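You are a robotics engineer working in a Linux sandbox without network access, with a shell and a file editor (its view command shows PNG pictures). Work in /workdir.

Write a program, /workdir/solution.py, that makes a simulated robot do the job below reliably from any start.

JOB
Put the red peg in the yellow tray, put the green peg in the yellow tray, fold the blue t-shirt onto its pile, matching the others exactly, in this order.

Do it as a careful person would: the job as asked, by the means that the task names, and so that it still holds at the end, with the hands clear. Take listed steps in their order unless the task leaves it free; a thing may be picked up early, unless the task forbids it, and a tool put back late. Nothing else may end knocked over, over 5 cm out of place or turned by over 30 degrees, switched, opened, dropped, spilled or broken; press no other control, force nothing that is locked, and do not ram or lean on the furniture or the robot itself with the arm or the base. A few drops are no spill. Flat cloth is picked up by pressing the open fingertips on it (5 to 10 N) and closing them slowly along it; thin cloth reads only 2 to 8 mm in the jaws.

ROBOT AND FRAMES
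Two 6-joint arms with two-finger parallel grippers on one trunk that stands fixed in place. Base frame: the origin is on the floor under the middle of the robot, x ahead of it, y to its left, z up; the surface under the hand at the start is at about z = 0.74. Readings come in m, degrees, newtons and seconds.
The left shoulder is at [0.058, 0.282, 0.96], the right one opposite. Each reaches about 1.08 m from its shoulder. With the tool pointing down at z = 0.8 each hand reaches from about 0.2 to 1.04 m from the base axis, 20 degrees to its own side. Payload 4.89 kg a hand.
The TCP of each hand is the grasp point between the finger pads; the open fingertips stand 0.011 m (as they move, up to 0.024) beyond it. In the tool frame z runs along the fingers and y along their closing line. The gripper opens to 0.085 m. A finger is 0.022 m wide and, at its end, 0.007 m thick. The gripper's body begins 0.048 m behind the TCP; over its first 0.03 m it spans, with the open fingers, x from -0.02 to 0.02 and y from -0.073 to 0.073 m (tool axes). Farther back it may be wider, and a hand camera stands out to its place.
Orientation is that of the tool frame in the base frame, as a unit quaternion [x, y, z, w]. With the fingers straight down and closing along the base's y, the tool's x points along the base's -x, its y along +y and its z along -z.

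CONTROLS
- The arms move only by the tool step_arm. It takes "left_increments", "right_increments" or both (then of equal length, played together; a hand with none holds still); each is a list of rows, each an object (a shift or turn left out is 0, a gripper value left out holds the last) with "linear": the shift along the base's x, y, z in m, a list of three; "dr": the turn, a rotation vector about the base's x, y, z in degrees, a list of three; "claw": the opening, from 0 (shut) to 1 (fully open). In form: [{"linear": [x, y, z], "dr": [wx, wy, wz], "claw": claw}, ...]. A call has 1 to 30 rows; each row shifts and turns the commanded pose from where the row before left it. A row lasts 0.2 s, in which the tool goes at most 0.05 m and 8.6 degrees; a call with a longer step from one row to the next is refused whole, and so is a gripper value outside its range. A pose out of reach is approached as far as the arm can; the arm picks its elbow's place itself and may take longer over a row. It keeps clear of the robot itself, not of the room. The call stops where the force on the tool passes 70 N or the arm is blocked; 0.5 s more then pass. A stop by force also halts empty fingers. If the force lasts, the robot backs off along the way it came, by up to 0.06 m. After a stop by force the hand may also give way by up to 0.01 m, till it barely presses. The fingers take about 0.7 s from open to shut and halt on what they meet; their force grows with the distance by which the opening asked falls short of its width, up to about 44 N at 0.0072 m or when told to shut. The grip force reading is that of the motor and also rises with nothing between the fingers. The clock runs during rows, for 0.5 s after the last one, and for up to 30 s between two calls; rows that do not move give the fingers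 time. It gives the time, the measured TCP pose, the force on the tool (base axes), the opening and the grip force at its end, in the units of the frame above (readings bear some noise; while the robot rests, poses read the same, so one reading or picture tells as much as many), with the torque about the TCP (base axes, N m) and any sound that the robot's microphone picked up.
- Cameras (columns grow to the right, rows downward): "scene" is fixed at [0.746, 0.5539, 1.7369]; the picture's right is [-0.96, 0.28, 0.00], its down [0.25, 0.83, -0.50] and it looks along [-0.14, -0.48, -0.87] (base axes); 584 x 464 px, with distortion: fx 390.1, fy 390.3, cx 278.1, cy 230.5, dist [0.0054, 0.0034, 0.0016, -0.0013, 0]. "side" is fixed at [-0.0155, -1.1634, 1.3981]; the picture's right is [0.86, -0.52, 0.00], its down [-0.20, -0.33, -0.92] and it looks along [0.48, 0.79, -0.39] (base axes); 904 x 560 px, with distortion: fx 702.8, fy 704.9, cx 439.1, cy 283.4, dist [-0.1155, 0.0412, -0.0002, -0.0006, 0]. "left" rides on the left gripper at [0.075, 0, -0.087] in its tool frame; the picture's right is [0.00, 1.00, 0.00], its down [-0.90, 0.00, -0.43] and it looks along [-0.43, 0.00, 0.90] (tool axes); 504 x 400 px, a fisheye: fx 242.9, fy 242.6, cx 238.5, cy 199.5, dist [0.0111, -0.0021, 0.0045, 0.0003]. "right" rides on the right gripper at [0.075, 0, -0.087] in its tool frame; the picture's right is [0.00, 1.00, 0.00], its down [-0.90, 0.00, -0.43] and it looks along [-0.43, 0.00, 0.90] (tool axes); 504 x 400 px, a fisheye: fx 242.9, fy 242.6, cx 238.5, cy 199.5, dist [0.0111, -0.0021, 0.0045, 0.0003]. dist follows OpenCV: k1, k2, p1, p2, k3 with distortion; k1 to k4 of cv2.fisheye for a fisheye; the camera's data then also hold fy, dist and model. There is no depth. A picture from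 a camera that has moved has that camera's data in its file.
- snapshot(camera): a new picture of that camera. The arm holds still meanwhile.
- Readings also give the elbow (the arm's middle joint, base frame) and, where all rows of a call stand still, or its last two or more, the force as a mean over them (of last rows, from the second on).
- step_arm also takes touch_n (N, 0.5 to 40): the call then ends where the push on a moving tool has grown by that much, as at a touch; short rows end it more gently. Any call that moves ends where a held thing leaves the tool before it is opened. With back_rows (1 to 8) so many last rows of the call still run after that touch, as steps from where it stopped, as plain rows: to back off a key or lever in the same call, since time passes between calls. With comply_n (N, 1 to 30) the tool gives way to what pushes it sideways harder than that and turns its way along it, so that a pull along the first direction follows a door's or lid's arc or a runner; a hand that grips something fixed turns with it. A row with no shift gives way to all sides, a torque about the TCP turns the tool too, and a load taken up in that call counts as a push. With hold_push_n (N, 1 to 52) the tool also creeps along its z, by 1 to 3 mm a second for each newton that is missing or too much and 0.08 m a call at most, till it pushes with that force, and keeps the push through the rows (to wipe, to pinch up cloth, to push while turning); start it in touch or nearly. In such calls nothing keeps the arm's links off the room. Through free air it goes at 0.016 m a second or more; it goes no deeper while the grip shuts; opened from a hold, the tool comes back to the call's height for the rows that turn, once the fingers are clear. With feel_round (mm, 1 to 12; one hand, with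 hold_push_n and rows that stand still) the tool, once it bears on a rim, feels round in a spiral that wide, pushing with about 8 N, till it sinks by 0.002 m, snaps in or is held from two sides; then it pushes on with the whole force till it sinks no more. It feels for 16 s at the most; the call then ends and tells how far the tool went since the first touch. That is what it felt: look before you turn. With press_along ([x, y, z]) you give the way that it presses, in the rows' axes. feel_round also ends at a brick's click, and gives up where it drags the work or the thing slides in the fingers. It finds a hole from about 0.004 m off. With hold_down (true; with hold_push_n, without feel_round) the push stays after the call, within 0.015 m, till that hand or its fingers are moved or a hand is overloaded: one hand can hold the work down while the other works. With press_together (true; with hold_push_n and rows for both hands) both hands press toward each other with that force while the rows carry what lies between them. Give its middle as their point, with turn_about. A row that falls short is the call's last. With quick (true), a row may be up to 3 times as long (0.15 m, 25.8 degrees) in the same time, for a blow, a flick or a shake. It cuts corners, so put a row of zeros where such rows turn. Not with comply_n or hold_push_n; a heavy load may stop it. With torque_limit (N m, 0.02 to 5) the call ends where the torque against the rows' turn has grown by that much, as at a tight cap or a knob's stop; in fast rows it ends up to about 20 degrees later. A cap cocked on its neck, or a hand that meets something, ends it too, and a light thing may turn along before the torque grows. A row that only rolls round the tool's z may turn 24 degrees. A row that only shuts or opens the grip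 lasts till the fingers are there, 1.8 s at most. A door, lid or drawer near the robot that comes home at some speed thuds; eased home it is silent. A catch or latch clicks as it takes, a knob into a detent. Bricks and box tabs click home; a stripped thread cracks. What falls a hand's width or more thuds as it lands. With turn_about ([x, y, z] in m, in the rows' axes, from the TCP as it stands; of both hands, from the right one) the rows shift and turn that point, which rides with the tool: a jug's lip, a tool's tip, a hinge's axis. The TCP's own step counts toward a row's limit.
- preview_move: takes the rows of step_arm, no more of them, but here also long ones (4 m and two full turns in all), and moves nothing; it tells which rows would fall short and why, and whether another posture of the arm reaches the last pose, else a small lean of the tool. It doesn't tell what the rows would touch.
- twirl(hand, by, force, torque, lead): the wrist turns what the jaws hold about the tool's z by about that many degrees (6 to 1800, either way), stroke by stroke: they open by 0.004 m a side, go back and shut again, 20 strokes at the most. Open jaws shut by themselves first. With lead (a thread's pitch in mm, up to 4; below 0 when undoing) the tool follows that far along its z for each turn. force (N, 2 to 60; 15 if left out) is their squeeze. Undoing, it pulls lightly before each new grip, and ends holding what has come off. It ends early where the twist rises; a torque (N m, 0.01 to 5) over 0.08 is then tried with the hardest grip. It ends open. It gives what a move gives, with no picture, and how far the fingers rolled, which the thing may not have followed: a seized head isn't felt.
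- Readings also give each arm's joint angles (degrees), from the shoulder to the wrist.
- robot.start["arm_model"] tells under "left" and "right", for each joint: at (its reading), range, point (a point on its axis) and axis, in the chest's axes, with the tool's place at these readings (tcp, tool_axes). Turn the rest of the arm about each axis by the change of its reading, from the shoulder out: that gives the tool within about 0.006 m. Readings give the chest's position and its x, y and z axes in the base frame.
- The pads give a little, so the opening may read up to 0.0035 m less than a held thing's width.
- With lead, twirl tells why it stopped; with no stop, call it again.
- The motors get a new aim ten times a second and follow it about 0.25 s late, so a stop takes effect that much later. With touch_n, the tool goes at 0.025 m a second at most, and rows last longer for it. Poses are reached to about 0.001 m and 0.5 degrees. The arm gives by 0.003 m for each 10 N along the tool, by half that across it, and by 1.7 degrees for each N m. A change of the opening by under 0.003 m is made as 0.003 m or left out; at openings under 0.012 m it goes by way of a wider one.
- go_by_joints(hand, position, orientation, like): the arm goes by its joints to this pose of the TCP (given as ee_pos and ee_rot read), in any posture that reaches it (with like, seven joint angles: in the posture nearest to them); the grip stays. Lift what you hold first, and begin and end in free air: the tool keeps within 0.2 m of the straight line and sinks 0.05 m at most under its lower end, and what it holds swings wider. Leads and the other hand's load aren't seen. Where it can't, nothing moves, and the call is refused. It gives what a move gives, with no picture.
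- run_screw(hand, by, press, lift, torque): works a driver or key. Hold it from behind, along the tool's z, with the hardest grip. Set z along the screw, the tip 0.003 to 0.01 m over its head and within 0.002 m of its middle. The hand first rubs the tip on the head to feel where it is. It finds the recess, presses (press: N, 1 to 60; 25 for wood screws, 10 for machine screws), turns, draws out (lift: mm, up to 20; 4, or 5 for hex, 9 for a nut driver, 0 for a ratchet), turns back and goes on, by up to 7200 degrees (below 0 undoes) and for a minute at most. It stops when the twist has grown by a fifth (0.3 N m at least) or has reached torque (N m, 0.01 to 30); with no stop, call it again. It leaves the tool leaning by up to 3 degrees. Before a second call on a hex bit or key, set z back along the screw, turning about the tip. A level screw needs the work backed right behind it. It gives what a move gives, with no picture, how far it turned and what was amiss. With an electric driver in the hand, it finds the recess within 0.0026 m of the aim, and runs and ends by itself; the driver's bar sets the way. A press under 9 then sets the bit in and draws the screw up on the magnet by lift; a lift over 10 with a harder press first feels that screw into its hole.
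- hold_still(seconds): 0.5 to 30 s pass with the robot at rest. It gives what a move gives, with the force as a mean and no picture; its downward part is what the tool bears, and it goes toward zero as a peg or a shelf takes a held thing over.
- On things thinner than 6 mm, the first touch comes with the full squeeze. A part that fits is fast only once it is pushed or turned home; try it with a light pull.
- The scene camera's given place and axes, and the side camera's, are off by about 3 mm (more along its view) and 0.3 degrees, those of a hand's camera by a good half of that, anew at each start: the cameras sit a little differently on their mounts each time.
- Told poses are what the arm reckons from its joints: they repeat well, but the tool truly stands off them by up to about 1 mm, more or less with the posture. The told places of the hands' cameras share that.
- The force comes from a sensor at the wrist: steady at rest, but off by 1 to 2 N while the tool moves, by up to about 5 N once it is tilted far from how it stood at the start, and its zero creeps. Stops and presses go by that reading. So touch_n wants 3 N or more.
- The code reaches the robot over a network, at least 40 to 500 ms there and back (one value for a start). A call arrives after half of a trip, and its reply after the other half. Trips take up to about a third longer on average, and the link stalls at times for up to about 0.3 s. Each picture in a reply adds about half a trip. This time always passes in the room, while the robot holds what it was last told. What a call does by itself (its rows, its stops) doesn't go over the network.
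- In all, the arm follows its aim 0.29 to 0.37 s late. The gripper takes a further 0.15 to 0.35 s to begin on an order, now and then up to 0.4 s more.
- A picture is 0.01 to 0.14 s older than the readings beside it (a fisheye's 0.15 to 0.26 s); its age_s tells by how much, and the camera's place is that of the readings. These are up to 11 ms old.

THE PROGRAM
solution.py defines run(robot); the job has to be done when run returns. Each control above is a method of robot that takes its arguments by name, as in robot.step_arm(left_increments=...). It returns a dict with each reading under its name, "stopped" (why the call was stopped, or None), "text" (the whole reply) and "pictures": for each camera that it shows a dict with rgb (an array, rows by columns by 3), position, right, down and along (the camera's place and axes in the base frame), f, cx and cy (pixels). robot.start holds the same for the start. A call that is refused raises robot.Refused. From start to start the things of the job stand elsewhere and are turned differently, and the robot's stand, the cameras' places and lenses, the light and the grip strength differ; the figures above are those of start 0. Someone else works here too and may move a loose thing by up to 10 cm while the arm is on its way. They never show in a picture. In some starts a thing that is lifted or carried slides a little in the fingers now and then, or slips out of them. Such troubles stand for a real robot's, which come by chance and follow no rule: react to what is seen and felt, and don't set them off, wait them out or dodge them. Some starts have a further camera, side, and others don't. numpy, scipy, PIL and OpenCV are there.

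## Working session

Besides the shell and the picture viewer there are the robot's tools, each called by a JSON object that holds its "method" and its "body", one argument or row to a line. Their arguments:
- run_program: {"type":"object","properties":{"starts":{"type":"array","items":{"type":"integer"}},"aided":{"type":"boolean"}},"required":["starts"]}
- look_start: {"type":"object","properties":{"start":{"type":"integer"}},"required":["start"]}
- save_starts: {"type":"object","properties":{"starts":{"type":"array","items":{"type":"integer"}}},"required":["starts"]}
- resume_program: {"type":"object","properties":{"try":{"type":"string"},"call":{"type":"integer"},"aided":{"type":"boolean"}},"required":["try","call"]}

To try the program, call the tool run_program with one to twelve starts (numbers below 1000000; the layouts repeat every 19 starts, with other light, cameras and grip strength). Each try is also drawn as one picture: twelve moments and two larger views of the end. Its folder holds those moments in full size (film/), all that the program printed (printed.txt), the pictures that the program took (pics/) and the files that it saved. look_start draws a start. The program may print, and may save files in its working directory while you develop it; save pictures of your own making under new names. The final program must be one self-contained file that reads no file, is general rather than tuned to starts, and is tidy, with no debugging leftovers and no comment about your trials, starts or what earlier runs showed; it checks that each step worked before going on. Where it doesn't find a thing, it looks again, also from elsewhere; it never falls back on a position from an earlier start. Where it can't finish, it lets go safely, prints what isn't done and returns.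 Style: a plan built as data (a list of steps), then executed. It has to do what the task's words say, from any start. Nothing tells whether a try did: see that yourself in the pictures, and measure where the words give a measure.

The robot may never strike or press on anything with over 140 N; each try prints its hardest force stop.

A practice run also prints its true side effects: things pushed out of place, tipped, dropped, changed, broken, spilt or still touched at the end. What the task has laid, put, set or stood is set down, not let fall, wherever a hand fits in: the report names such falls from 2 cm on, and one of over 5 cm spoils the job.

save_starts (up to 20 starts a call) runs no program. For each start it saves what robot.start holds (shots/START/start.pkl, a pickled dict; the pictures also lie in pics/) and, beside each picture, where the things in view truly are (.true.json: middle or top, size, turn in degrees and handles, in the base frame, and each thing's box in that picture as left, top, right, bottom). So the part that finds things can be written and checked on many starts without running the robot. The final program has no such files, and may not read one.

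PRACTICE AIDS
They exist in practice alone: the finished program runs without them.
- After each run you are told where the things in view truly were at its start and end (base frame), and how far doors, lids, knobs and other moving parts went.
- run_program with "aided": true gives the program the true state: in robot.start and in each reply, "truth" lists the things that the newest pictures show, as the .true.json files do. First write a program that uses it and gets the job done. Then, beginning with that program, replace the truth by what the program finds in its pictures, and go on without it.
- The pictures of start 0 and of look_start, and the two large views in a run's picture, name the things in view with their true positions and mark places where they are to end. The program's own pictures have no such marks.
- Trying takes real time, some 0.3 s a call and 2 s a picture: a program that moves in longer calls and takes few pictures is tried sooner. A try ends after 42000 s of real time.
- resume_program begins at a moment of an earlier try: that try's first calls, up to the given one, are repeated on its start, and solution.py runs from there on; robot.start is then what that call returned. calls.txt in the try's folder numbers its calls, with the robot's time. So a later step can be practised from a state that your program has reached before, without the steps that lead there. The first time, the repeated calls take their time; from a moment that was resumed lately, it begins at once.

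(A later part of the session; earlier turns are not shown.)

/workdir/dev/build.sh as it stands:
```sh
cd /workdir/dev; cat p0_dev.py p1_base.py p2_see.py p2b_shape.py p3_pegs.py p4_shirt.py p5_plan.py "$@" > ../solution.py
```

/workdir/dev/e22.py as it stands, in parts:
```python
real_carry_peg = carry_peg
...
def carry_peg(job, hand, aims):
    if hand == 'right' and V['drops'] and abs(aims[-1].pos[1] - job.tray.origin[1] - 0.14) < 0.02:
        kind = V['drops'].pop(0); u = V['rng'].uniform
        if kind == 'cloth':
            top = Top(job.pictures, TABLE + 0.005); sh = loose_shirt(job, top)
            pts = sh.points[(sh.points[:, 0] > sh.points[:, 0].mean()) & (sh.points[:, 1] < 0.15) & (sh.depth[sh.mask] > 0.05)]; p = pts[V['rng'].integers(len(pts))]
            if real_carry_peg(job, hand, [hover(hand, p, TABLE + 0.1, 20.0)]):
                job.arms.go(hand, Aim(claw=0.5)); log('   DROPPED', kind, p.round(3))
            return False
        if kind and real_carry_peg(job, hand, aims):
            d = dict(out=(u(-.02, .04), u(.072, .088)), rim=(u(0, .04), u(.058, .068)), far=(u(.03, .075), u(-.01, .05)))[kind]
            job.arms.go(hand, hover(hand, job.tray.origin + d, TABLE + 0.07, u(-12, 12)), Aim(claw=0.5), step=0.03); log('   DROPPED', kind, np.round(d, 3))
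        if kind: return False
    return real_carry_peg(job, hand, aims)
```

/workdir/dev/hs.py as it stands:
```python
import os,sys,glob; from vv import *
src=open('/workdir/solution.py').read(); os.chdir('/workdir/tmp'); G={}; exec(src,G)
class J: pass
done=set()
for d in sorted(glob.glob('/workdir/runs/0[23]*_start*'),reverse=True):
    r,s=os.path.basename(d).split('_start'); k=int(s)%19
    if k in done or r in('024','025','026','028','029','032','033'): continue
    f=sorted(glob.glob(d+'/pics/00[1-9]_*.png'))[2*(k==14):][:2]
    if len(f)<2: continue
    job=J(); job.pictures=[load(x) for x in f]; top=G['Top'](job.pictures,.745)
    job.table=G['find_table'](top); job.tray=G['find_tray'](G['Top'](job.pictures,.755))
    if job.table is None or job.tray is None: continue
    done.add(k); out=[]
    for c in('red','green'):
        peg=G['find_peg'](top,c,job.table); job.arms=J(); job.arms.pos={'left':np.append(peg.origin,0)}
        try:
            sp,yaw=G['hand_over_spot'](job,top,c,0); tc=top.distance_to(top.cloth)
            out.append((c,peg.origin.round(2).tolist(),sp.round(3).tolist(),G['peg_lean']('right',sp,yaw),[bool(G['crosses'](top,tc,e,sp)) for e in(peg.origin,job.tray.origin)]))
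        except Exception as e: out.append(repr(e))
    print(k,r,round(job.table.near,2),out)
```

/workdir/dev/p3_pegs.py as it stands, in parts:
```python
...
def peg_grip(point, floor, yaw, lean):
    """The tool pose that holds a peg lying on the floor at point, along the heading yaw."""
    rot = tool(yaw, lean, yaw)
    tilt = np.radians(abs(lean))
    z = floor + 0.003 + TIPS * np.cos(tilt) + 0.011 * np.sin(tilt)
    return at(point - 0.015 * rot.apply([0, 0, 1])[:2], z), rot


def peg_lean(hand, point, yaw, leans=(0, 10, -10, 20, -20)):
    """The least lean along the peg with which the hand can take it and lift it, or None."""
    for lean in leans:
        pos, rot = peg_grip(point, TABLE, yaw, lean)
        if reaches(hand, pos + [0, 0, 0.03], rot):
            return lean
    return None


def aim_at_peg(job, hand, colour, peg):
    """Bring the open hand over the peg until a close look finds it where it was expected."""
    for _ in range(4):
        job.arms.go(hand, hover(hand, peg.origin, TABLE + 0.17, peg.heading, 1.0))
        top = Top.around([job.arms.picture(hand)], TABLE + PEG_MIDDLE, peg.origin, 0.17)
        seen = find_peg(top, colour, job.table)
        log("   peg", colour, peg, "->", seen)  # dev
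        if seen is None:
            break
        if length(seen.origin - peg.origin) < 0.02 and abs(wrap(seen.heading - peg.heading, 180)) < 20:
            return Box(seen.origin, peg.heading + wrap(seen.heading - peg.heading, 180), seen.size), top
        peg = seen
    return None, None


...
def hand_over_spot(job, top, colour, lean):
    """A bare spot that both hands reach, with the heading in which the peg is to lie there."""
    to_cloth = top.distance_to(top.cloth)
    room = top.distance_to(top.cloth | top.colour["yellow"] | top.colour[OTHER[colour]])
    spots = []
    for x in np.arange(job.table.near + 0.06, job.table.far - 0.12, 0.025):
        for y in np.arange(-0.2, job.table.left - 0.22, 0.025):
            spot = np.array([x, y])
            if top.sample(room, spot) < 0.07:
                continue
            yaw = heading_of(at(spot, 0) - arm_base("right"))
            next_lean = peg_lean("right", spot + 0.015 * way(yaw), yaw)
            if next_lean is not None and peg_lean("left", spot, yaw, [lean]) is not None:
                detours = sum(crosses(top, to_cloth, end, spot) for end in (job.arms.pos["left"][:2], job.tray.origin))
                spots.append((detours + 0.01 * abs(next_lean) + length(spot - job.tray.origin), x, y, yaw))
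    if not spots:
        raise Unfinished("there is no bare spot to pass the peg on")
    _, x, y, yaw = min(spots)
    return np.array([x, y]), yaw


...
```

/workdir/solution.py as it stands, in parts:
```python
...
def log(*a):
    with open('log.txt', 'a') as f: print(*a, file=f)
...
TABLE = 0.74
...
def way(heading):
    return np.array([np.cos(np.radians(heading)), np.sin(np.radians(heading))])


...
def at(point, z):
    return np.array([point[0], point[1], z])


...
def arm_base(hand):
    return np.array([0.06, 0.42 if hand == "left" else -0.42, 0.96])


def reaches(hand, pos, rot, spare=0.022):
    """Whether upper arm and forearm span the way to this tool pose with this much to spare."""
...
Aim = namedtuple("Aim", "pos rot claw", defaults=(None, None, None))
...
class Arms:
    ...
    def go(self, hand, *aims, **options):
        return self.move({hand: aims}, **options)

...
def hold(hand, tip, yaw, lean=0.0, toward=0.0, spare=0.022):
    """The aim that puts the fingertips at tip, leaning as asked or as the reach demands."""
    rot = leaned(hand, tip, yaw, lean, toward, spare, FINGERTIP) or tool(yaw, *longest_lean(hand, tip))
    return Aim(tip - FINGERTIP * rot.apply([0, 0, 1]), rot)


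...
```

```bash
cd /workdir/dev; cat p4_shirt.py
```

```text
# ---------------------------------------------------------------- handling cloth

FINGERTIP = 0.0225  # how far the half open fingertips stand beyond the TCP
PRESS, STIFFNESS = 6.0, 3300.0  # the force of the fingertips on the cloth, and how the arm gives
FIRM = 16.0  # the least squeeze in which cloth does not slide
PINCH = 0.045  # the opening from which a ridge of cloth is raised
NEARLY_SHUT = 0.009
ONE_LAYER, PAD_GIVE = 0.0026, 0.012  # a ridge of one layer reads under ONE_LAYER + PAD_GIVE / squeeze
INSET = 0.01 + PINCH / 2  # how far from an edge both fingertips stand on the cloth


def hold(hand, tip, yaw, lean=0.0, toward=0.0, spare=0.022):
    """The aim that puts the fingertips at tip, leaning as asked or as the reach demands."""
    rot = leaned(hand, tip, yaw, lean, toward, spare, FINGERTIP) or tool(yaw, *longest_lean(hand, tip))
    return Aim(tip - FINGERTIP * rot.apply([0, 0, 1]), rot)


def angles_of(rot):
    """The yaw, the lean and the heading of the lean of a tool orientation."""
    fingers = rot.apply([0, 0, 1])
    lean, toward = heading_of((-fingers[2], length(fingers[:2]))), heading_of(fingers)
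    return -(tool(0, lean, toward).inv() * rot).as_rotvec(degrees=True)[2], lean, toward


def fingertips(arms, hand):
    return arms.pos[hand] + FINGERTIP * arms.rot[hand].apply([0, 0, 1])


def tip_reach(gap):
    """How far the fingertips stand beyond the TCP at this opening."""
    return TIPS - 0.0575 + np.sqrt(0.0575 ** 2 - (gap / 2 - 0.006) ** 2)


def pressing(point, yaw, gap, lean, rake, height):
    """The aim with fingertips at a point, leaned along the heading yaw and raked across it."""
    tilt = lean * way(yaw) + rake * way(yaw + 90)
    rot = tool(yaw, length(tilt), heading_of(tilt))
    tip = at(point, TABLE + height + 0.0105 * np.sin(np.radians(abs(lean))))
    return Aim(tip - tip_reach(gap) * rot.apply([0, 0, 1]), rot, claw(gap))


def first_reached(hand, paths):
    for path in paths:
        if all(reaches(hand, aim.pos, aim.rot, 0.015) for aim in path):
            log("   grip", hand, path[0].pos.round(3), np.round(angles_of(path[0].rot)))  # dev
            return path
    raise Unfinished("the shirt lies out of reach")


def pinch(hand, point, yaw):
    """Aims that raise a ridge along the heading yaw, the hand as upright as its reach allows."""
    tilts = sorted(((lean, rake) for lean in range(-24, 25, 4) for rake in range(-8, 9, 4)),
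                   key=lambda tilt: abs(tilt[0]) + 4 * abs(tilt[1]))
    return first_reached(hand, ([pressing(point, yaw, gap, *tilt, 0.0) for gap in (PINCH, NEARLY_SHUT)]
                                for tilt in tilts))


def scoop(hand, edge, yaw, opening, thickness):
    """Aims that keep the inner fingertip pressed on the cloth while the outer one closes in along the table.

    The frame edge lies where the outer fingertip starts and points away from the cloth.
    """
    inward = np.sign(wrap(yaw - edge.heading))

    def aim(gap, lean):
        rake = min(np.arcsin(thickness / (gap + 0.007)), np.radians(18))
        return pressing(edge.point(gap / 2 - opening), yaw, gap, lean, inward * np.degrees(rake),
                        thickness - gap / 2 * np.sin(rake) - 0.002)

    def path(lean):
        aims = [aim(gap, lean) for gap in np.linspace(opening, 0.015, 4)]
        return aims + [aims[-1]._replace(claw=claw(NEARLY_SHUT))]

    return first_reached(hand, map(path, sorted(range(-24, 25, 4), key=abs)))


def squeezing(pos, pause):
    """Aims that halt the fingers at an opening before they shut: cloth met in full swing is held only softly."""
    eased = pos + [0, 0, 0.0012]
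    return [Aim(eased, claw=claw(pause)), Aim(pos), Aim(eased), Aim(pos, claw=0.0), Aim(eased), Aim(pos)]


def take_cloth(job, **paths):
    """Press the open fingertips on the cloth and close them along it until they hold it firmly."""
    arms = job.arms

    def over(rise):
        return {hand: path[0]._replace(pos=path[0].pos + [0, 0, rise]) for hand, path in paths.items()}

    carry(job, over(0.08), over(0.04))
    free = {hand: arms.force(hand)[2] for hand in paths}
    carry(job, over(0.014), over(0.005), over(0.0))
    for hand, path in paths.items():
        sink = np.clip((PRESS + free[hand] - arms.force(hand)[2]) / STIFFNESS, -0.002, 0.003)
        paths[hand] = [aim._replace(pos=aim.pos - [0, 0, sink]) for aim in path]
    arms.move({hand: path + squeezing(path[-1].pos, NEARLY_SHUT) for hand, path in paths.items()}, 0.007)
    for slack in (0.0015, 0.004, 0.0015, 0.004, 0.0025):
        weak = [hand for hand in paths if arms.squeeze(hand) < FIRM]
        if weak:
            arms.move({hand: squeezing(paths[hand][-1].pos, arms.width(hand) + slack) for hand in weak})
    expect(all(0.0015 < arms.width(hand) < 0.025 for hand in paths), "the fingers did not get hold of the shirt")


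def take_all_layers(job, grip):
    """Take the cloth along the path grip(hand, attempt), and anew where a hand has caught only the top layer."""
    arms = job.arms
    paths = {hand: grip(hand, 0) for hand in HANDS}
    take_cloth(job, **paths)
    for attempt in (1, 2):
        thin = [hand for hand in paths if arms.width(hand) < ONE_LAYER + PAD_GIVE / max(arms.squeeze(hand), 8)]
        thin = [hand for hand in paths if (hand in thin or INJECT(DEV["stage"] + " " + hand)) and not INJECT("blind")]  # dev
        log("   thin", thin)  # dev
        if not thin:
            break
        arms.move({hand: paths[hand][::-1] for hand in thin}, 0.007)
        release(job, *thin, opening=OPENING * paths[thin[0]][0].claw)
        if V.get("peek"): arms.picture(thin[0])  # dev
        paths = {hand: grip(hand, attempt) for hand in thin}
        take_cloth(job, **paths)


def pull_taut(job, most):
    """Draw the right hand away from the left until the cloth pulls. Gives the spacing of the fingertips."""
    arms = job.arms

    def span():
        return (fingertips(arms, "right") - fingertips(arms, "left"))[:2]

    away = max(most / length(span()) - 1, 0) * span()
    arms.go("right", Aim(arms.pos["right"] + at(away, 0)), step=0.004, touch_n=3)
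    log("   taut", round(length(span()), 3), "of", round(most, 3))  # dev
    return length(span()) - 0.003


def release(job, *hands, opening=0.04):
    arms = job.arms
    paths = {}
    for hand in hands:
        back = arms.pos[hand] - 0.035 * arms.rot[hand].apply([0, 0, 1])
        inward = 0.02 * way(heading_of(arm_base(hand) - back)) * (length((arm_base(hand) - back)[:2]) > 0.7)
        paths[hand] = [Aim(claw=claw(opening)), Aim(back), Aim(back + at(inward, 0.035))]
    arms.move(paths)


def carry(job, *stations, step=ROW_SHIFT):
    """Take the held cloth through stations, each of which gives an aim for the hands that hold it."""
    arms = job.arms
    arms.move({hand: [station[hand] for station in stations] for hand in stations[0]}, step)
    stop = arms.reading["stopped"] or ""
    arrived = arms.missed < 0.08 if "other arm" in stop else not stop and arms.missed < 0.04
    expect(arrived, "the arms did not get where they had to")


def swing(job, goal, yaws, count=5):
    """Stations on the way to goal, between which the line through both hands turns evenly."""
    start = [fingertips(job.arms, hand) for hand in HANDS]
    end = [goal[hand].pos + FINGERTIP * goal[hand].rot.apply([0, 0, 1]) for hand in HANDS]
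    first, last = (heading_of(right - left) for left, right in (start, end))
    stations = []
    for share in np.arange(1, count) / count:
        left, right = np.add(start, share * np.subtract(end, start))
        spacing = np.interp(share, (0, 1), [length((right - left)[:2]) for left, right in (start, end)])
        half = spacing / 2 * way(first + share * wrap(last - first))
        middle = (left + right)[:2] / 2
        stations.append({hand: hold(hand, at(middle + sign * half, tip[2]), np.interp(share, (0, 1), yaws))
                         for hand, sign, tip in zip(HANDS, (-1, 1), (left, right))})
    return stations + [goal]


def loose_shirt(job, top):
    x, y = top.xy[..., 0], top.xy[..., 1]
    on_table = (x > job.table.near - 0.06) & (x < job.table.far) & (y < job.table.left)
    parts = top.patches(top.cloth & on_table & ~job.pile.holds(top.xy, 0.015), 0.02)
    return Shape(top, parts[0]) if parts else None


def look_at_shirt(job):
    job.shirt = search(job, "the shirt", lambda top: loose_shirt(job, top), first=(0.03, 0.05))
    return job.shirt


# ---------------------------------------------------------------- spreading the shirt

ALONG = range(60, 121, 4)  # headings of a shirt that lies along the front edge with its collar to the left


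def neck_y(job):
    """Where the neckline lies while the shirt is folded along the table's front edge."""
    return float(np.clip(job.pile.origin[1] + 0.9, 0.415, 0.485))


def hang_and_lay(job, yaw, left_y, spacing, drop, end_x, end_lean=0.0, slack=0.0):
    """Hang the shirt from both hands over the back of the table and lay it down toward the robot."""
    def station(x, z, lean):
        return {hand: hold(hand, at((x, y), z), 90, lean, 0) for hand, y in zip(HANDS, (left_y, left_y - spacing))}

    start_x = min(end_x + drop + 0.04, job.table.far - 0.07, 1.02)
    low = TABLE + 0.008 + 0.022 * np.sin(np.radians(end_lean))
    carry(job, *swing(job, station(start_x, TABLE + drop + 0.01, 15), (yaw, 90)))
    if slack:
        spacing = pull_taut(job, spacing + slack)
    carry(job, *[station(start_x, TABLE + drop + 0.01, 15)] * 2, station(start_x - 0.075, TABLE + drop - 0.07, 15),
          station((start_x + end_x) / 2 - 0.03, TABLE + 0.43 * drop, end_lean),
          station(end_x + 0.03, low + 0.02, end_lean), station(end_x, low, end_lean), step=0.04)
    release(job, *HANDS)


def lay_flat(job, yaw):
    """Hang the shirt by one side, held at the shoulder and at the hem, and lay it along the front edge."""
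    hang_and_lay(job, yaw, neck_y(job) - 0.075, 0.54, 0.56, max(job.table.near, 0.37), slack=0.06)


def lay_by_shoulders(job, grips, yaw):
    """Hang the shirt by its shoulders and let the hem land flat, then take one side by both ends and lay it down."""
    arms = job.arms
    take_cloth(job, **{hand: pinch(hand, grip, yaw) for hand, grip in zip(HANDS, grips)})
    spacing = length(grips[0] - grips[1]) - PINCH - 0.01
    lane = Frame((max(job.table.near + 0.06, 0.36), max(0.12, job.pile.origin[1] + 0.63)), 6)
    run = max(min(job.table.near + 0.53, 0.96) - lane.origin[0], 0.46)

    def shoulders(along, z):
        tips = at(lane.point(along), z - 0.03), at(lane.point(along + 0.01, -spacing), z)
        return {hand: hold(hand, tip, lane.heading, 20, lane.heading) for hand, tip in zip(HANDS, tips)}

    hanging = shoulders(0.0, 1.4)
    carry(job, *swing(job, hanging, (yaw, lane.heading), 3), hanging, hanging, shoulders(0.08, 1.395),
          shoulders(run, 1.0))
    release(job, "right")
    arms.go("right", Aim(at(lane.point(0.12, -0.16), 1.08), tool(), 1.0))
    top = Top([arms.picture("right")], TABLE + 0.003)
    if "DRY" in globals(): top = DRY_TOP(job, [lane.point(0.02, 0.02), lane.point(0.02, -0.45), lane.point(0.4, -0.45), lane.point(0.4, 0.02)])  # dev
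    lower_part = loose_shirt(job, top)
    expect(lower_part, "cannot see the hem")
    corner = Frame(lower_part.farthest(lane.heading + 140), lane.heading)
    take_cloth(job, right=pinch("right", corner.point(0.025, -INSET), lane.heading))
    lay_flat(job, lane.heading)


def open_heap(job):
    neck, fit = job.shirt.collar(TO_CUFF, TO_CUFF)
    log("   heap", neck.origin.round(3), round(neck.heading, 1), round(fit, 2))  # dev
    expect(fit > 0.42, "cannot make out the shoulders of the shirt")
    lay_by_shoulders(job, (neck.point(-0.068, 0.215), neck.point(-0.035, -0.143)), neck.heading)


def neck_by_side(shirt):
    """Where the neckline of a shirt that lies along the front edge belongs, judged by its far side."""
    rough = Frame((shirt.points[:, 0].mean(), shirt.points[:, 1].min() + HEM), 90)
    side = shirt.side(rough, -0.55, -0.34, -1)
    hem, shoulder = shirt.ends(side, INSET)
    return Frame(side.point(min(hem + HEM, shoulder + 0.036), HALF_BODY), side.heading)


def turn_over(job):
    """Lift the shirt by its far side, so that its folds fall open, or by its shoulders if it flares from a twist."""
    shirt = job.shirt
    neck, fit = shirt.collar(TO_FOLD, TO_FOLD, ALONG)
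    if fit < 0.72:
        neck = neck_by_side(shirt)
    far, near = shirt.across(neck, -0.068)
    shoulder = neck.point(-0.068, max(far + INSET, -0.215))
    side = shirt.side(neck, -0.55, -0.34, -1)
    log("   turn over", neck.origin.round(3), round(neck.heading, 1), round(fit, 2), "side", round(side.heading, 1), far, near)  # dev
    if INJECT("twist"): side.heading += 20  # dev
    if abs(side.heading - neck.heading) > 6:
        lay_by_shoulders(job, (shoulder, neck.point(-0.035, min(near - INSET, 0.143))), neck.heading - 180)
    else:
        corner = side.point(shirt.ends(side, INSET)[0] + 0.025, INSET)
        take_cloth(job, left=pinch("left", shoulder, neck.heading), right=pinch("right", corner, side.heading))
        lay_flat(job, neck.heading)


def spread_shirt(job):
    """Open the shirt out in the way that suits how it lies."""
    shirt = look_at_shirt(job)
    log("   spread", round(shirt.area, 3), np.ptp(shirt.outline[:, 1]).round(3))  # dev
    if np.ptp(shirt.outline[:, 1]) > 0.62 or shirt.area > 0.21:
        turn_over(job)
    else:
        open_heap(job)


# ---------------------------------------------------------------- folding

HALF_WIDTH = 0.14  # of the folded shirt
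ROLL = 0.004  # how much more cloth a rounded fold takes than shows from above
RIDGE = 0.012  # how far outside the line on which it is pinched a fold has to be
NEAR_END, FAR_END = -0.177, 0.183  # from the middle of the pile to where the fold and the tips of the collar belong
UPPER_HALF = FAR_END - NEAR_END
HALF_FOLD = 0.025  # how much cloth the half fold takes up in its bend
PRINT = np.array([-0.216, 0.005])  # from the neckline


def print_on(top, mask):
    marks = [top.xy[printed].mean(axis=0) for printed in top.prints() if mask[printed].mean() > 0.9]
    if "DRY" in globals(): return DRY_PRINT()  # dev
    return marks[0] if marks else None


def check_flat(job):
    """The shirt has to lie open and face up. Finds both ends of the far fold line."""
    shirt = look_at_shirt(job)
    neck, fit = shirt.collar(TO_FOLD, TO_SHOULDER, ALONG)
    side = shirt.side(neck, -0.6, -0.32, -1)
    flap = HALF_BODY - HALF_WIDTH - RIDGE
    hem = shirt.ends(side, flap)[0]
    job.grips = neck.point(-0.038, -HALF_WIDTH - RIDGE), side.point(hem + 0.025, flap)
    log("   flat", neck.origin.round(3), round(neck.heading, 1), round(fit, 2), "side", round(side.heading, 1), neck.local(side.point(hem)).round(3), round(shirt.area, 3), print_on(shirt.top, shirt.mask))  # dev
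    expect(print_on(shirt.top, shirt.mask) is not None, "the shirt lies face down")
    expect(fit > 0.6 and length(neck.local(side.point(hem)) + (HEM, HALF_BODY)) < 0.065, "the shirt does not lie flat")


def fold_first_side(job):
    """Pinch the far fold line and turn the shirt over by it, so that this side falls on its back."""
    grips = dict(zip(HANDS, job.grips))
    yaw = heading_of(grips["left"] - grips["right"])

    def grip(hand, attempt):
        if attempt:
            grips[hand] = grips[hand] + (0.03 if hand == "right" else -0.015) * way(yaw)
        return pinch(hand, grips[hand], yaw)

    take_all_layers(job, grip)
    hang_and_lay(job, yaw, neck_y(job) - 0.038, length(grips["left"] - grips["right"]) + 0.033,
                 HALF_WIDTH + HALF_SPAN + 0.02 - PINCH / 2, max(job.table.near + 0.005, 0.405) + PINCH / 2, 12)


def check_first_fold(job):
    """The fold has to run straight beside the collar. Finds the second fold line, its sleeve and its corner."""
    shirt = look_at_shirt(job)
    neck, fit = shirt.collar(TO_FOLD, TO_SHOULDER, ALONG)
    first = shirt.side(neck, -0.6, -0.08, 1)
    fold = Frame(first.point(0, -2 * HALF_WIDTH), first.heading)
    local = fold.local(shirt.points)
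    sleeve = local[local[:, 1] < local[:, 1].min() + 0.04 + PINCH / 2].mean(axis=0)
    side = shirt.side(fold, -0.6, -0.32, -1)
    corner = fold.local(side.point(shirt.ends(side, 0.035)[0] + 0.025, 0.002 + PINCH / 2))
    job.frame, job.grips = fold, (sleeve, corner)
    log("   one side", neck.origin.round(3), round(neck.heading, 1), round(fit, 2), "fold", round(first.heading, 1), first.local(neck.origin).round(3), "sleeve", sleeve.round(3), "corner", corner.round(3), round(shirt.area, 3))  # dev
    expect(fit > 0.65 and abs(first.local(neck.origin)[1] + HALF_WIDTH) < 0.018, "the first fold is out of place")
    expect(length(sleeve - (-0.163, -0.179)) < 0.05 and length(corner - (-0.63, -0.072)) < 0.05,
           "the second side does not lie open")


def fold_second_side(job):
    """Take the far sleeve and the far corner of the hem and lay them over the back."""
    fold, grips = job.frame, dict(zip(HANDS, job.grips))
    take_cloth(job, **{hand: pinch(hand, fold.point(*grip), fold.heading) for hand, grip in grips.items()})

    def station(share, height):
        aims = {}
        for hand, (along, left) in grips.items():
            flap = -left - PINCH / 2
            tip = at(fold.point(along, left + share * (flap - 2 * ROLL - left)), TABLE + 0.02 + height * flap)
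            aims[hand] = hold(hand, tip, fold.heading, share * 15, fold.heading - 90)
        return aims

    carry(job, station(0.2, 0.38), station(0.42, 0.8), station(0.6, 0.8), station(0.86, 0.27), station(1.0, 0.0),
          step=0.04)
    release(job, *HANDS)


def check_second_fold(job):
    """The shirt has to be an even strip with the collar in its middle. Finds its middle line."""
    shirt = look_at_shirt(job)
    neck, fit = shirt.collar(TO_FOLD, TO_FOLD, ALONG)
    job.frame = strip = shirt.middle_line(neck, -0.6, -0.08)
    edges = np.abs([shirt.across(strip, along) for along in np.linspace(-0.6, -0.05, 12)])
    log("   strip", neck.origin.round(3), round(neck.heading, 1), round(fit, 2), round(strip.heading, 1), strip.local(neck.origin).round(3), "edges", edges.T.round(3).tolist())  # dev
    expect(fit > 0.65 and abs(strip.local(neck.origin)[1]) < 0.023 and np.abs(edges - 0.135).max() < 0.022,
           "the second fold is out of place")


def fold_in_half(job):
    """Scoop up both shoulder corners and roll them over onto the hem, so low that the sleeves cannot swing out."""
    shirt, strip = job.shirt, job.frame
    slant = 30
    hem = np.mean([shirt.ends(strip, left)[0] for left in (-0.11, 0.0, 0.11)])
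    job.hem = Frame(strip.point(hem), strip.heading)
    job.hem_corners = [strip.point(hem, side) for side in shirt.across(strip, hem + 0.03)]
    crease = NECK_TIP[0] - UPPER_HALF - HALF_FOLD / 2
    signs, sides, starts = dict(zip(HANDS, (-1, 1))), dict(zip(HANDS, shirt.across(strip, -0.045))), {}

    def grip(hand, attempt):
        sign, opening = signs[hand], 0.05 + 0.007 * attempt
        corner = Frame(strip.point(shirt.ends(strip, sign * 0.12)[1] - 0.006, sides[hand] - sign * 0.002),
                       strip.heading + sign * slant)
        edge = Frame(corner.point(0.008 + 0.003 * attempt), corner.heading)
        starts[hand] = strip.local(edge.point(0.002 - opening))
        return scoop(hand, edge, corner.heading - 90, opening, 0.004 + 0.001 * attempt)

    take_all_layers(job, grip)
    log("      starts", starts, "hem", round(hem, 3), "crease", round(crease, 3))  # dev
    middle, spread = (starts["left"] + starts["right"]) / 2, starts["right"] - starts["left"]
    flap = middle[0] - crease

    def station(past, height, turn, ahead=0.0, wider=0.0):
        """The hands this far past the crease, their wrists following the cloth that has turned by so much."""
        aims = {}
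        for hand, sign in signs.items():
            tip = strip.point(crease - past + sign * spread[0] / 2 * way(turn)[0],
                              middle[1] + sign * (spread[1] + wider) / 2)
            yaw = strip.heading - 90 + sign * heading_of(way(slant) * (1, way(turn)[0]))
            lean = np.degrees(np.arcsin(way(slant)[1] * way(turn)[1]))
            roll = Rotation.from_euler("x", -ahead * (hand == "right"), degrees=True)
            rot = tool(yaw, lean, yaw + 90 - sign * 90) * roll
            aims[hand] = hold(hand, at(tip, TABLE + 0.02 + height), *angles_of(rot))
        return aims

    end = flap + 0.005
    carry(job, station(0.03 - flap, 0.045, 35, 35), station(0.125 - flap, 0.11, 80, 55),
          station(-0.05, 0.13, 100, 40, 0.004), station(0.06, 0.13, 120, 20, 0.008),
          station(end - 0.12, 0.12, 135, 5, 0.012), station(end - 0.012, 0.05, 165, 0, 0.02),
          station(end, 0.0, 180, 0, 0.02), step=0.09)
    release(job, *HANDS)


def see_bundle(job):
    """The folded shirt and a frame in the middle of its fold that points to its collar."""
    look_at_shirt(job)
    shirt = loose_shirt(job, Top(job.pictures, TABLE + 0.014))
    if "DRY" in globals(): shirt = job.shirt  # dev
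    middle = shirt.middle_line(job.hem, 0.04, 0.24)
    fold = np.mean([shirt.ends(middle, left)[1] for left in (-0.09, 0, 0.09)])
    return shirt, Frame(middle.point(fold), middle.heading - 180)


def check_half_fold(job):
    """The folded shirt has to be square and of the pile's size, with its print in the middle."""
    shirt, bundle = see_bundle(job)
    note(lambda: ("   bundle", bundle.origin.round(3), round(bundle.heading, 1), "hem", bundle.local(job.hem.origin).round(3), "lengths", [round(float(shirt.ends(bundle, s)[1]), 3) for s in (0.12, 0.071, 0, -0.071, -0.12)], "widths", [np.round(shirt.across(bundle, u), 3).tolist() for u in (0.03, 0.1, 0.15, 0.2, 0.25)]))  # dev
    mark = print_on(Top(job.pictures, TABLE + 0.025), shirt.top.grown(shirt.mask, 0.02))
    expect(mark is not None, "the front of the shirt does not show")
    neck = bundle.local(mark) - PRINT
    log("   neck by print", neck.round(3))  # dev
    job.frame, job.halves = bundle, (bundle.local(job.hem.origin)[0], neck[0] + 0.012)
    job.hem_sides = [bundle.local(corner)[1] for corner in job.hem_corners]
    widest = np.abs([shirt.across(bundle, along) for along in np.linspace(0.03, 0.26, 12)]).max()
    expect(widest < 0.19 and abs(neck[1]) < 0.045 and abs(job.halves[1] - UPPER_HALF) < 0.05,
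           "the half fold is not square")


# ---------------------------------------------------------------- onto the pile

def slide_bundle(job):
    """Press on both ends of the fold and slide the folded shirt to where the left hand reaches its open end."""
    bundle = job.frame
    for by in np.arange(0, 0.2, 0.02):
        if reaches("left", at(job.hem.point(0.02 + by, -HALF_WIDTH), TABLE + 0.03), tool(0, 8, bundle.heading)):
            break
    log("   slide", by)  # dev
    if not by:
        return

    def station(back, height):
        return {hand: hold(hand, at(bundle.point(0.05 - back, sign * 0.115), TABLE + height), bundle.heading + 90,
                           8, bundle.heading - sign * 90)._replace(claw=claw(0.04))
                for hand, sign in zip(HANDS, (1, -1))}

    carry(job, station(0, 0.1), station(0, 0.05))
    carry(job, station(0, 0.0215), station(0, 0.0125), station(0, 0.0085))
    carry(job, station(by + 0.02, 0.0085), station(by + 0.02, 0.07), step=0.025)
    shift = (by + 0.015) * way(job.hem.heading)
    job.hem = Frame(job.hem.origin + shift, job.hem.heading)
    job.hem_corners = job.hem_corners + shift


def push_pile(job, by):
    """Slide the pile this far to the left with the open fingertips of the right hand."""
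    pile, sign = job.pile, np.sign(by)
    rot = tool(pile.heading - sign * 90, 35, pile.heading + sign * 90)
    side = pile.point(0, -sign * (pile.size[1] / 2 + 0.009))

    def aim(ahead, height, opening=None):
        return Aim(at(side + [0, ahead], TABLE + 0.0105 + height) - 0.011 * rot.apply([0, 0, 1]), rot, opening)

    job.arms.go("right", aim(-sign * 0.04, 0.16, 1.0), aim(-sign * 0.03, 0.02))
    job.arms.go("right", aim(-sign * 0.025, 0), aim(by, 0), aim(by - sign * 0.03, 0.003), step=0.02)
    job.arms.go("right", aim(by - sign * 0.06, 0.14))
    job.pile = Box(pile.origin + [0, by], pile.heading, pile.size)


def bring_pile_near(job):
    """Slide the pile to the left if the left hand does not reach where it has to lay the shirt."""
    for by in np.arange(0, 0.3, 0.02):
        shoulder = at(job.pile.point(0.105, 0.095) + [0, by], PILE_TOP + 0.02)
        rot = leaned("left", shoulder, 0, spare=0.01, beyond=FINGERTIP)
        if rot and angles_of(rot)[1] < 55:
            break
    log("   push", by)  # dev
    if by:
        push_pile(job, by + 0.015)


def rise_over_pile(job):
    """Take the left hand out of the way and hold the right one over the pile."""
    job.arms.move({"left": [Aim(at((0.55, 0.2), 1.15), tool(), 1.0)],
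                   "right": [hover("right", job.pile.point(0.05), 1.14, job.pile.heading, 1.0)]})


def put_pile_back(job):
    by = (job.pile_home - job.pile.origin)[1]
    if abs(by) > 0.012:
        rise_over_pile(job)
        push_pile(job, by)


def see_pile(job):
    """Find the pile again by its outline or, where the shirt touches it, by its print."""
    pile = job.pile
    top = Top.around(job.pictures, PILE_TOP - 0.012, pile.origin, 0.26, 0.002)
    found = find_pile(top)
    if not found or found.size[1] > pile.size[1] + 0.02:
        top = Top.around(job.pictures, PILE_TOP - 0.003, pile.origin, 0.26, 0.002)
        mark = print_on(top, pile.holds(top.xy, 0.06))
        expect(mark is not None, "cannot see the pile")
        found = Box(mark - (PRINT + (0.158, -0.004)) @ pile.axes, pile.heading, pile.size)
        log("   by print", found)  # dev
        if length(found.origin - pile.origin) < 0.012:
            found = pile
    log("   pile", job.pile, "->", found)  # dev
    job.pile = found
    return found


def lay_on_pile(job):
    """Scoop up all layers at both shoulders, lift the folded shirt and lay it on the pile, fold first."""
    shirt, bundle = see_bundle(job)
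    pile = see_pile(job)
    lower, upper = job.halves
    drop = min(lower - 0.018, 0.268)
    signs = dict(zip(HANDS, (1, -1)))
    paths, grips = {}, []
    for (hand, sign), side, hem_side in zip(signs.items(), shirt.across(bundle, drop)[::-1], job.hem_sides):
        opening = np.clip(0.048 + sign * (side - hem_side), 0.055, 0.075)
        edge = Frame(bundle.point(drop, side + sign * 0.005), bundle.heading + sign * 90)
        paths[hand] = scoop(hand, edge, bundle.heading, opening, 0.008)
        grips.append(side - sign * (opening - 0.013))
        log("     ", hand, "overhang", round(sign * (side - hem_side), 3), "opening", round(opening, 3))  # dev
    take_cloth(job, **paths)
    middle, spacing = np.mean(grips), grips[0] - grips[1]

    def station(frame, floor, along, height, forward=0.0, inward=15.0):
        aims = {}
        for hand, sign in signs.items():
            tilt = np.array([forward, -sign * inward]) @ frame.axes
            tip = at(frame.point(along, middle + sign * spacing / 2), floor + height)
            aims[hand] = hold(hand, tip, frame.heading, length(tilt), heading_of(tilt), 0.01)
        return aims

    carry(job, station(bundle, TABLE, drop - 0.015, 0.06), station(bundle, TABLE, drop - 0.09, 0.19),
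          station(bundle, TABLE, 0.09, drop + 0.11, 0, 5))
    spacing += 0.01
    near = (NEAR_END + FAR_END - np.clip(upper, 0.34, 0.385)) / 2
    end = near + drop
    clear = -16, 2  # a lean that keeps the left wrist away from the right arm
    hanging = station(pile, PILE_TOP, near - 0.01, drop + 0.05, *clear)
    carry(job, *swing(job, hanging, (bundle.heading, pile.heading)))
    carry(job, station(pile, PILE_TOP, near + 0.005, drop - 0.015, *clear),
          station(pile, PILE_TOP, end - 0.12, 0.145, 21), station(pile, PILE_TOP, end - 0.025, 0.06, 35),
          station(pile, PILE_TOP, end, 0.024, 35, 20), step=0.035)
    release(job, *HANDS, opening=0.05)


def pat_shoulders(job):
    """Pat down the humps that the fingers have left at the shoulders."""
    pile = job.pile
    rise_over_pile(job)
    for spot in ((0.045, 0.11), (0.09, 0.115), (0.045, -0.11), (0.09, -0.115)):
        aims = [Aim(at(pile.point(*spot), PILE_TOP + height + tip_reach(OPENING)), tool(pile.heading + 90), 1.0)
                for height in (0.06, 0.03, 0.008, 0.008, 0.06)]
        job.arms.go("right", *aims)


def check_result(job):
    """The shirt has to lie square on its pile, the pile in its place and both pegs in the tray."""
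    pile = job.pile
    rise_over_pile(job)
    picture = job.arms.picture("right")
    if "DRY" in globals(): return  # dev
    top = Top.around([picture], PILE_TOP + 0.012, pile.origin, 0.36, 0.0015)
    parts, mark = top.patches(top.cloth, 0.02), print_on(top, top.cloth)
    expect(parts and mark is not None, "the shirt does not lie face up on its pile")
    stack = Box.around(top.xy[parts[0]], pile.heading)
    note(lambda: ("   on pile", pile, *(f(pile.local(top.xy[parts[0]]), axis=0).round(3) for f in (np.min, np.max)), "neck", (pile.local(mark) - PRINT).round(3), stack, "fill", round(parts[0].sum() * top.cell ** 2 / stack.size.prod(), 3)))  # dev
    expect((stack.size < pile.size + 0.04).all() and length(stack.local(mark) - PRINT - (0.165, 0)) < 0.035,
           "the shirt does not match its pile")
    expect(length(stack.origin - job.pile_home) < 0.04, "the pile is not back in its place")
    top = Top.around([picture], TABLE + TRAY_FLOOR + PEG_MIDDLE, job.tray.origin, 0.15)
    for colour in ("red", "green"):
        peg = find_peg(top, colour, job.table)
        expect(peg and job.tray.holds(peg.origin), f"the {colour} peg is not in the tray")
```

```bash
cd /workdir/dev; python3 - <<'E'
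s=open('p3_pegs.py').read()
a=s.index('def peg_lean'); b=s.index('def aim_at_peg')
s=s[:a]+'''def peg_lean(hand, point, yaw, leans=(0, 10, -10, 20, -20), spares=(0.022, 0.01)):
    """The least lean along the peg with which the hand can take it and lift it, or None."""
    for spare in spares:
        for lean in leans:
            pos, rot = peg_grip(point, TABLE, yaw, lean)
            if reaches(hand, pos + [0, 0, 0.03], rot, spare):
                return lean
    return None


'''+s[b:]
s=s.replace('''peg_lean("right", spot + 0.015 * way(yaw), yaw)''','''peg_lean("right", spot, yaw, spares=[0.022])''')
s=s.replace('''peg_lean("left", spot, yaw, [lean]) is not None''','''peg_lean("left", spot, yaw, [lean], [0.022]) is not None''')
open('p3_pegs.py','w').write(s)
E
cat >> e22.py <<'E'
E
python3 - <<'E'
s=open('/workdir/dev/e22.py').read()
s=s.replace("""        if kind and real_carry_peg(job, hand, aims):
""","""        if kind == 'away':
            p = np.array([job.table.near + 0.6, 0.0]); p = arm_base('right')[:2] + u(0.94, 0.98) * way(26)
            if real_carry_peg(job, hand, [hold(hand, at(p, TABLE + 0.06), u(-75, -55))]):
                job.arms.go(hand, Aim(claw=0.5)); log('   DROPPED', kind, p.round(3))
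            return False
        if kind and real_carry_peg(job, hand, aims):
""")
open('/workdir/dev/e22.py','w').write(s)
E
cat > f.py <<'E'
DROPS = [('out', 'rim', 'far', 'rim'), ('rim', 'out', 'rim', 'far'), ('rim', 'far', 'out', 'rim'), ('out', 'rim', 'out', 'rim'), ('away', 'out')]
MOST_PEG_MOVES = 16
E
sh build.sh; python3 -W ignore hs.py | sort -n | cut -c1-170 | sed -n '5p;7p;13p;15p'; sh build.sh e22.py f.py; python3 -c "import ast;ast.parse(open('/workdir/solution.py').read())"; python3 - <<'E'
import pickle,glob,numpy as np,cv2
D=[('out', 'rim', 'far', 'rim'), ('rim', 'out', 'rim', 'far'), ('rim', 'far', 'out', 'rim'), ('out', 'rim', 'out', 'rim'), ('away', 'out')]
for d in sorted(glob.glob('/workdir/runs/036_start*')): print(d[-4:], open(d+'/log.txt').readline().strip())
E
```

```text
4 035 0.4 [('red', [0.72, 0.44], [0.885, 0.075], 20, [False, False]), ('green', [0.91, 0.3], [0.885, 0.075], 20, [False, False])]
6 036 0.23 [('red', [0.74, 0.28], [0.892, 0.1], 20, [True, False]), ('green', [0.55, 0.33], [0.317, -0.175], 0, [False, True])]
12 036 0.29 [('red', [0.49, 0.4], [0.83, 0.125], 10, [False, False]), ('green', [0.67, 0.39], [0.78, -0.075], 0, [False, False])]
14 036 0.41 [('red', [0.82, 0.35], [0.895, 0.1], 20, [False, False]), ('green', [0.8, 0.2], [0.895, 0.1], 20, [False, False])]
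1007 V ['rim', 'out', 'rim', 'far']
1008 V ['rim', 'far', 'out', 'rim']
1009 V ['out', 'rim', 'far', 'rim']
1010 V ['rim', 'far', 'out', 'rim']
1013 V ['cloth', 'rim']
1014 V ['cloth', 'rim']
1015 V ['rim', 'out', 'rim', 'far']
1016 V ['cloth', 'rim']
1018 V ['cloth', 'rim']
1019 V ['out', 'rim', 'out', 'rim']
1020 V ['out', 'rim', 'out', 'rim']
1021 V ['cloth', 'rim']
```

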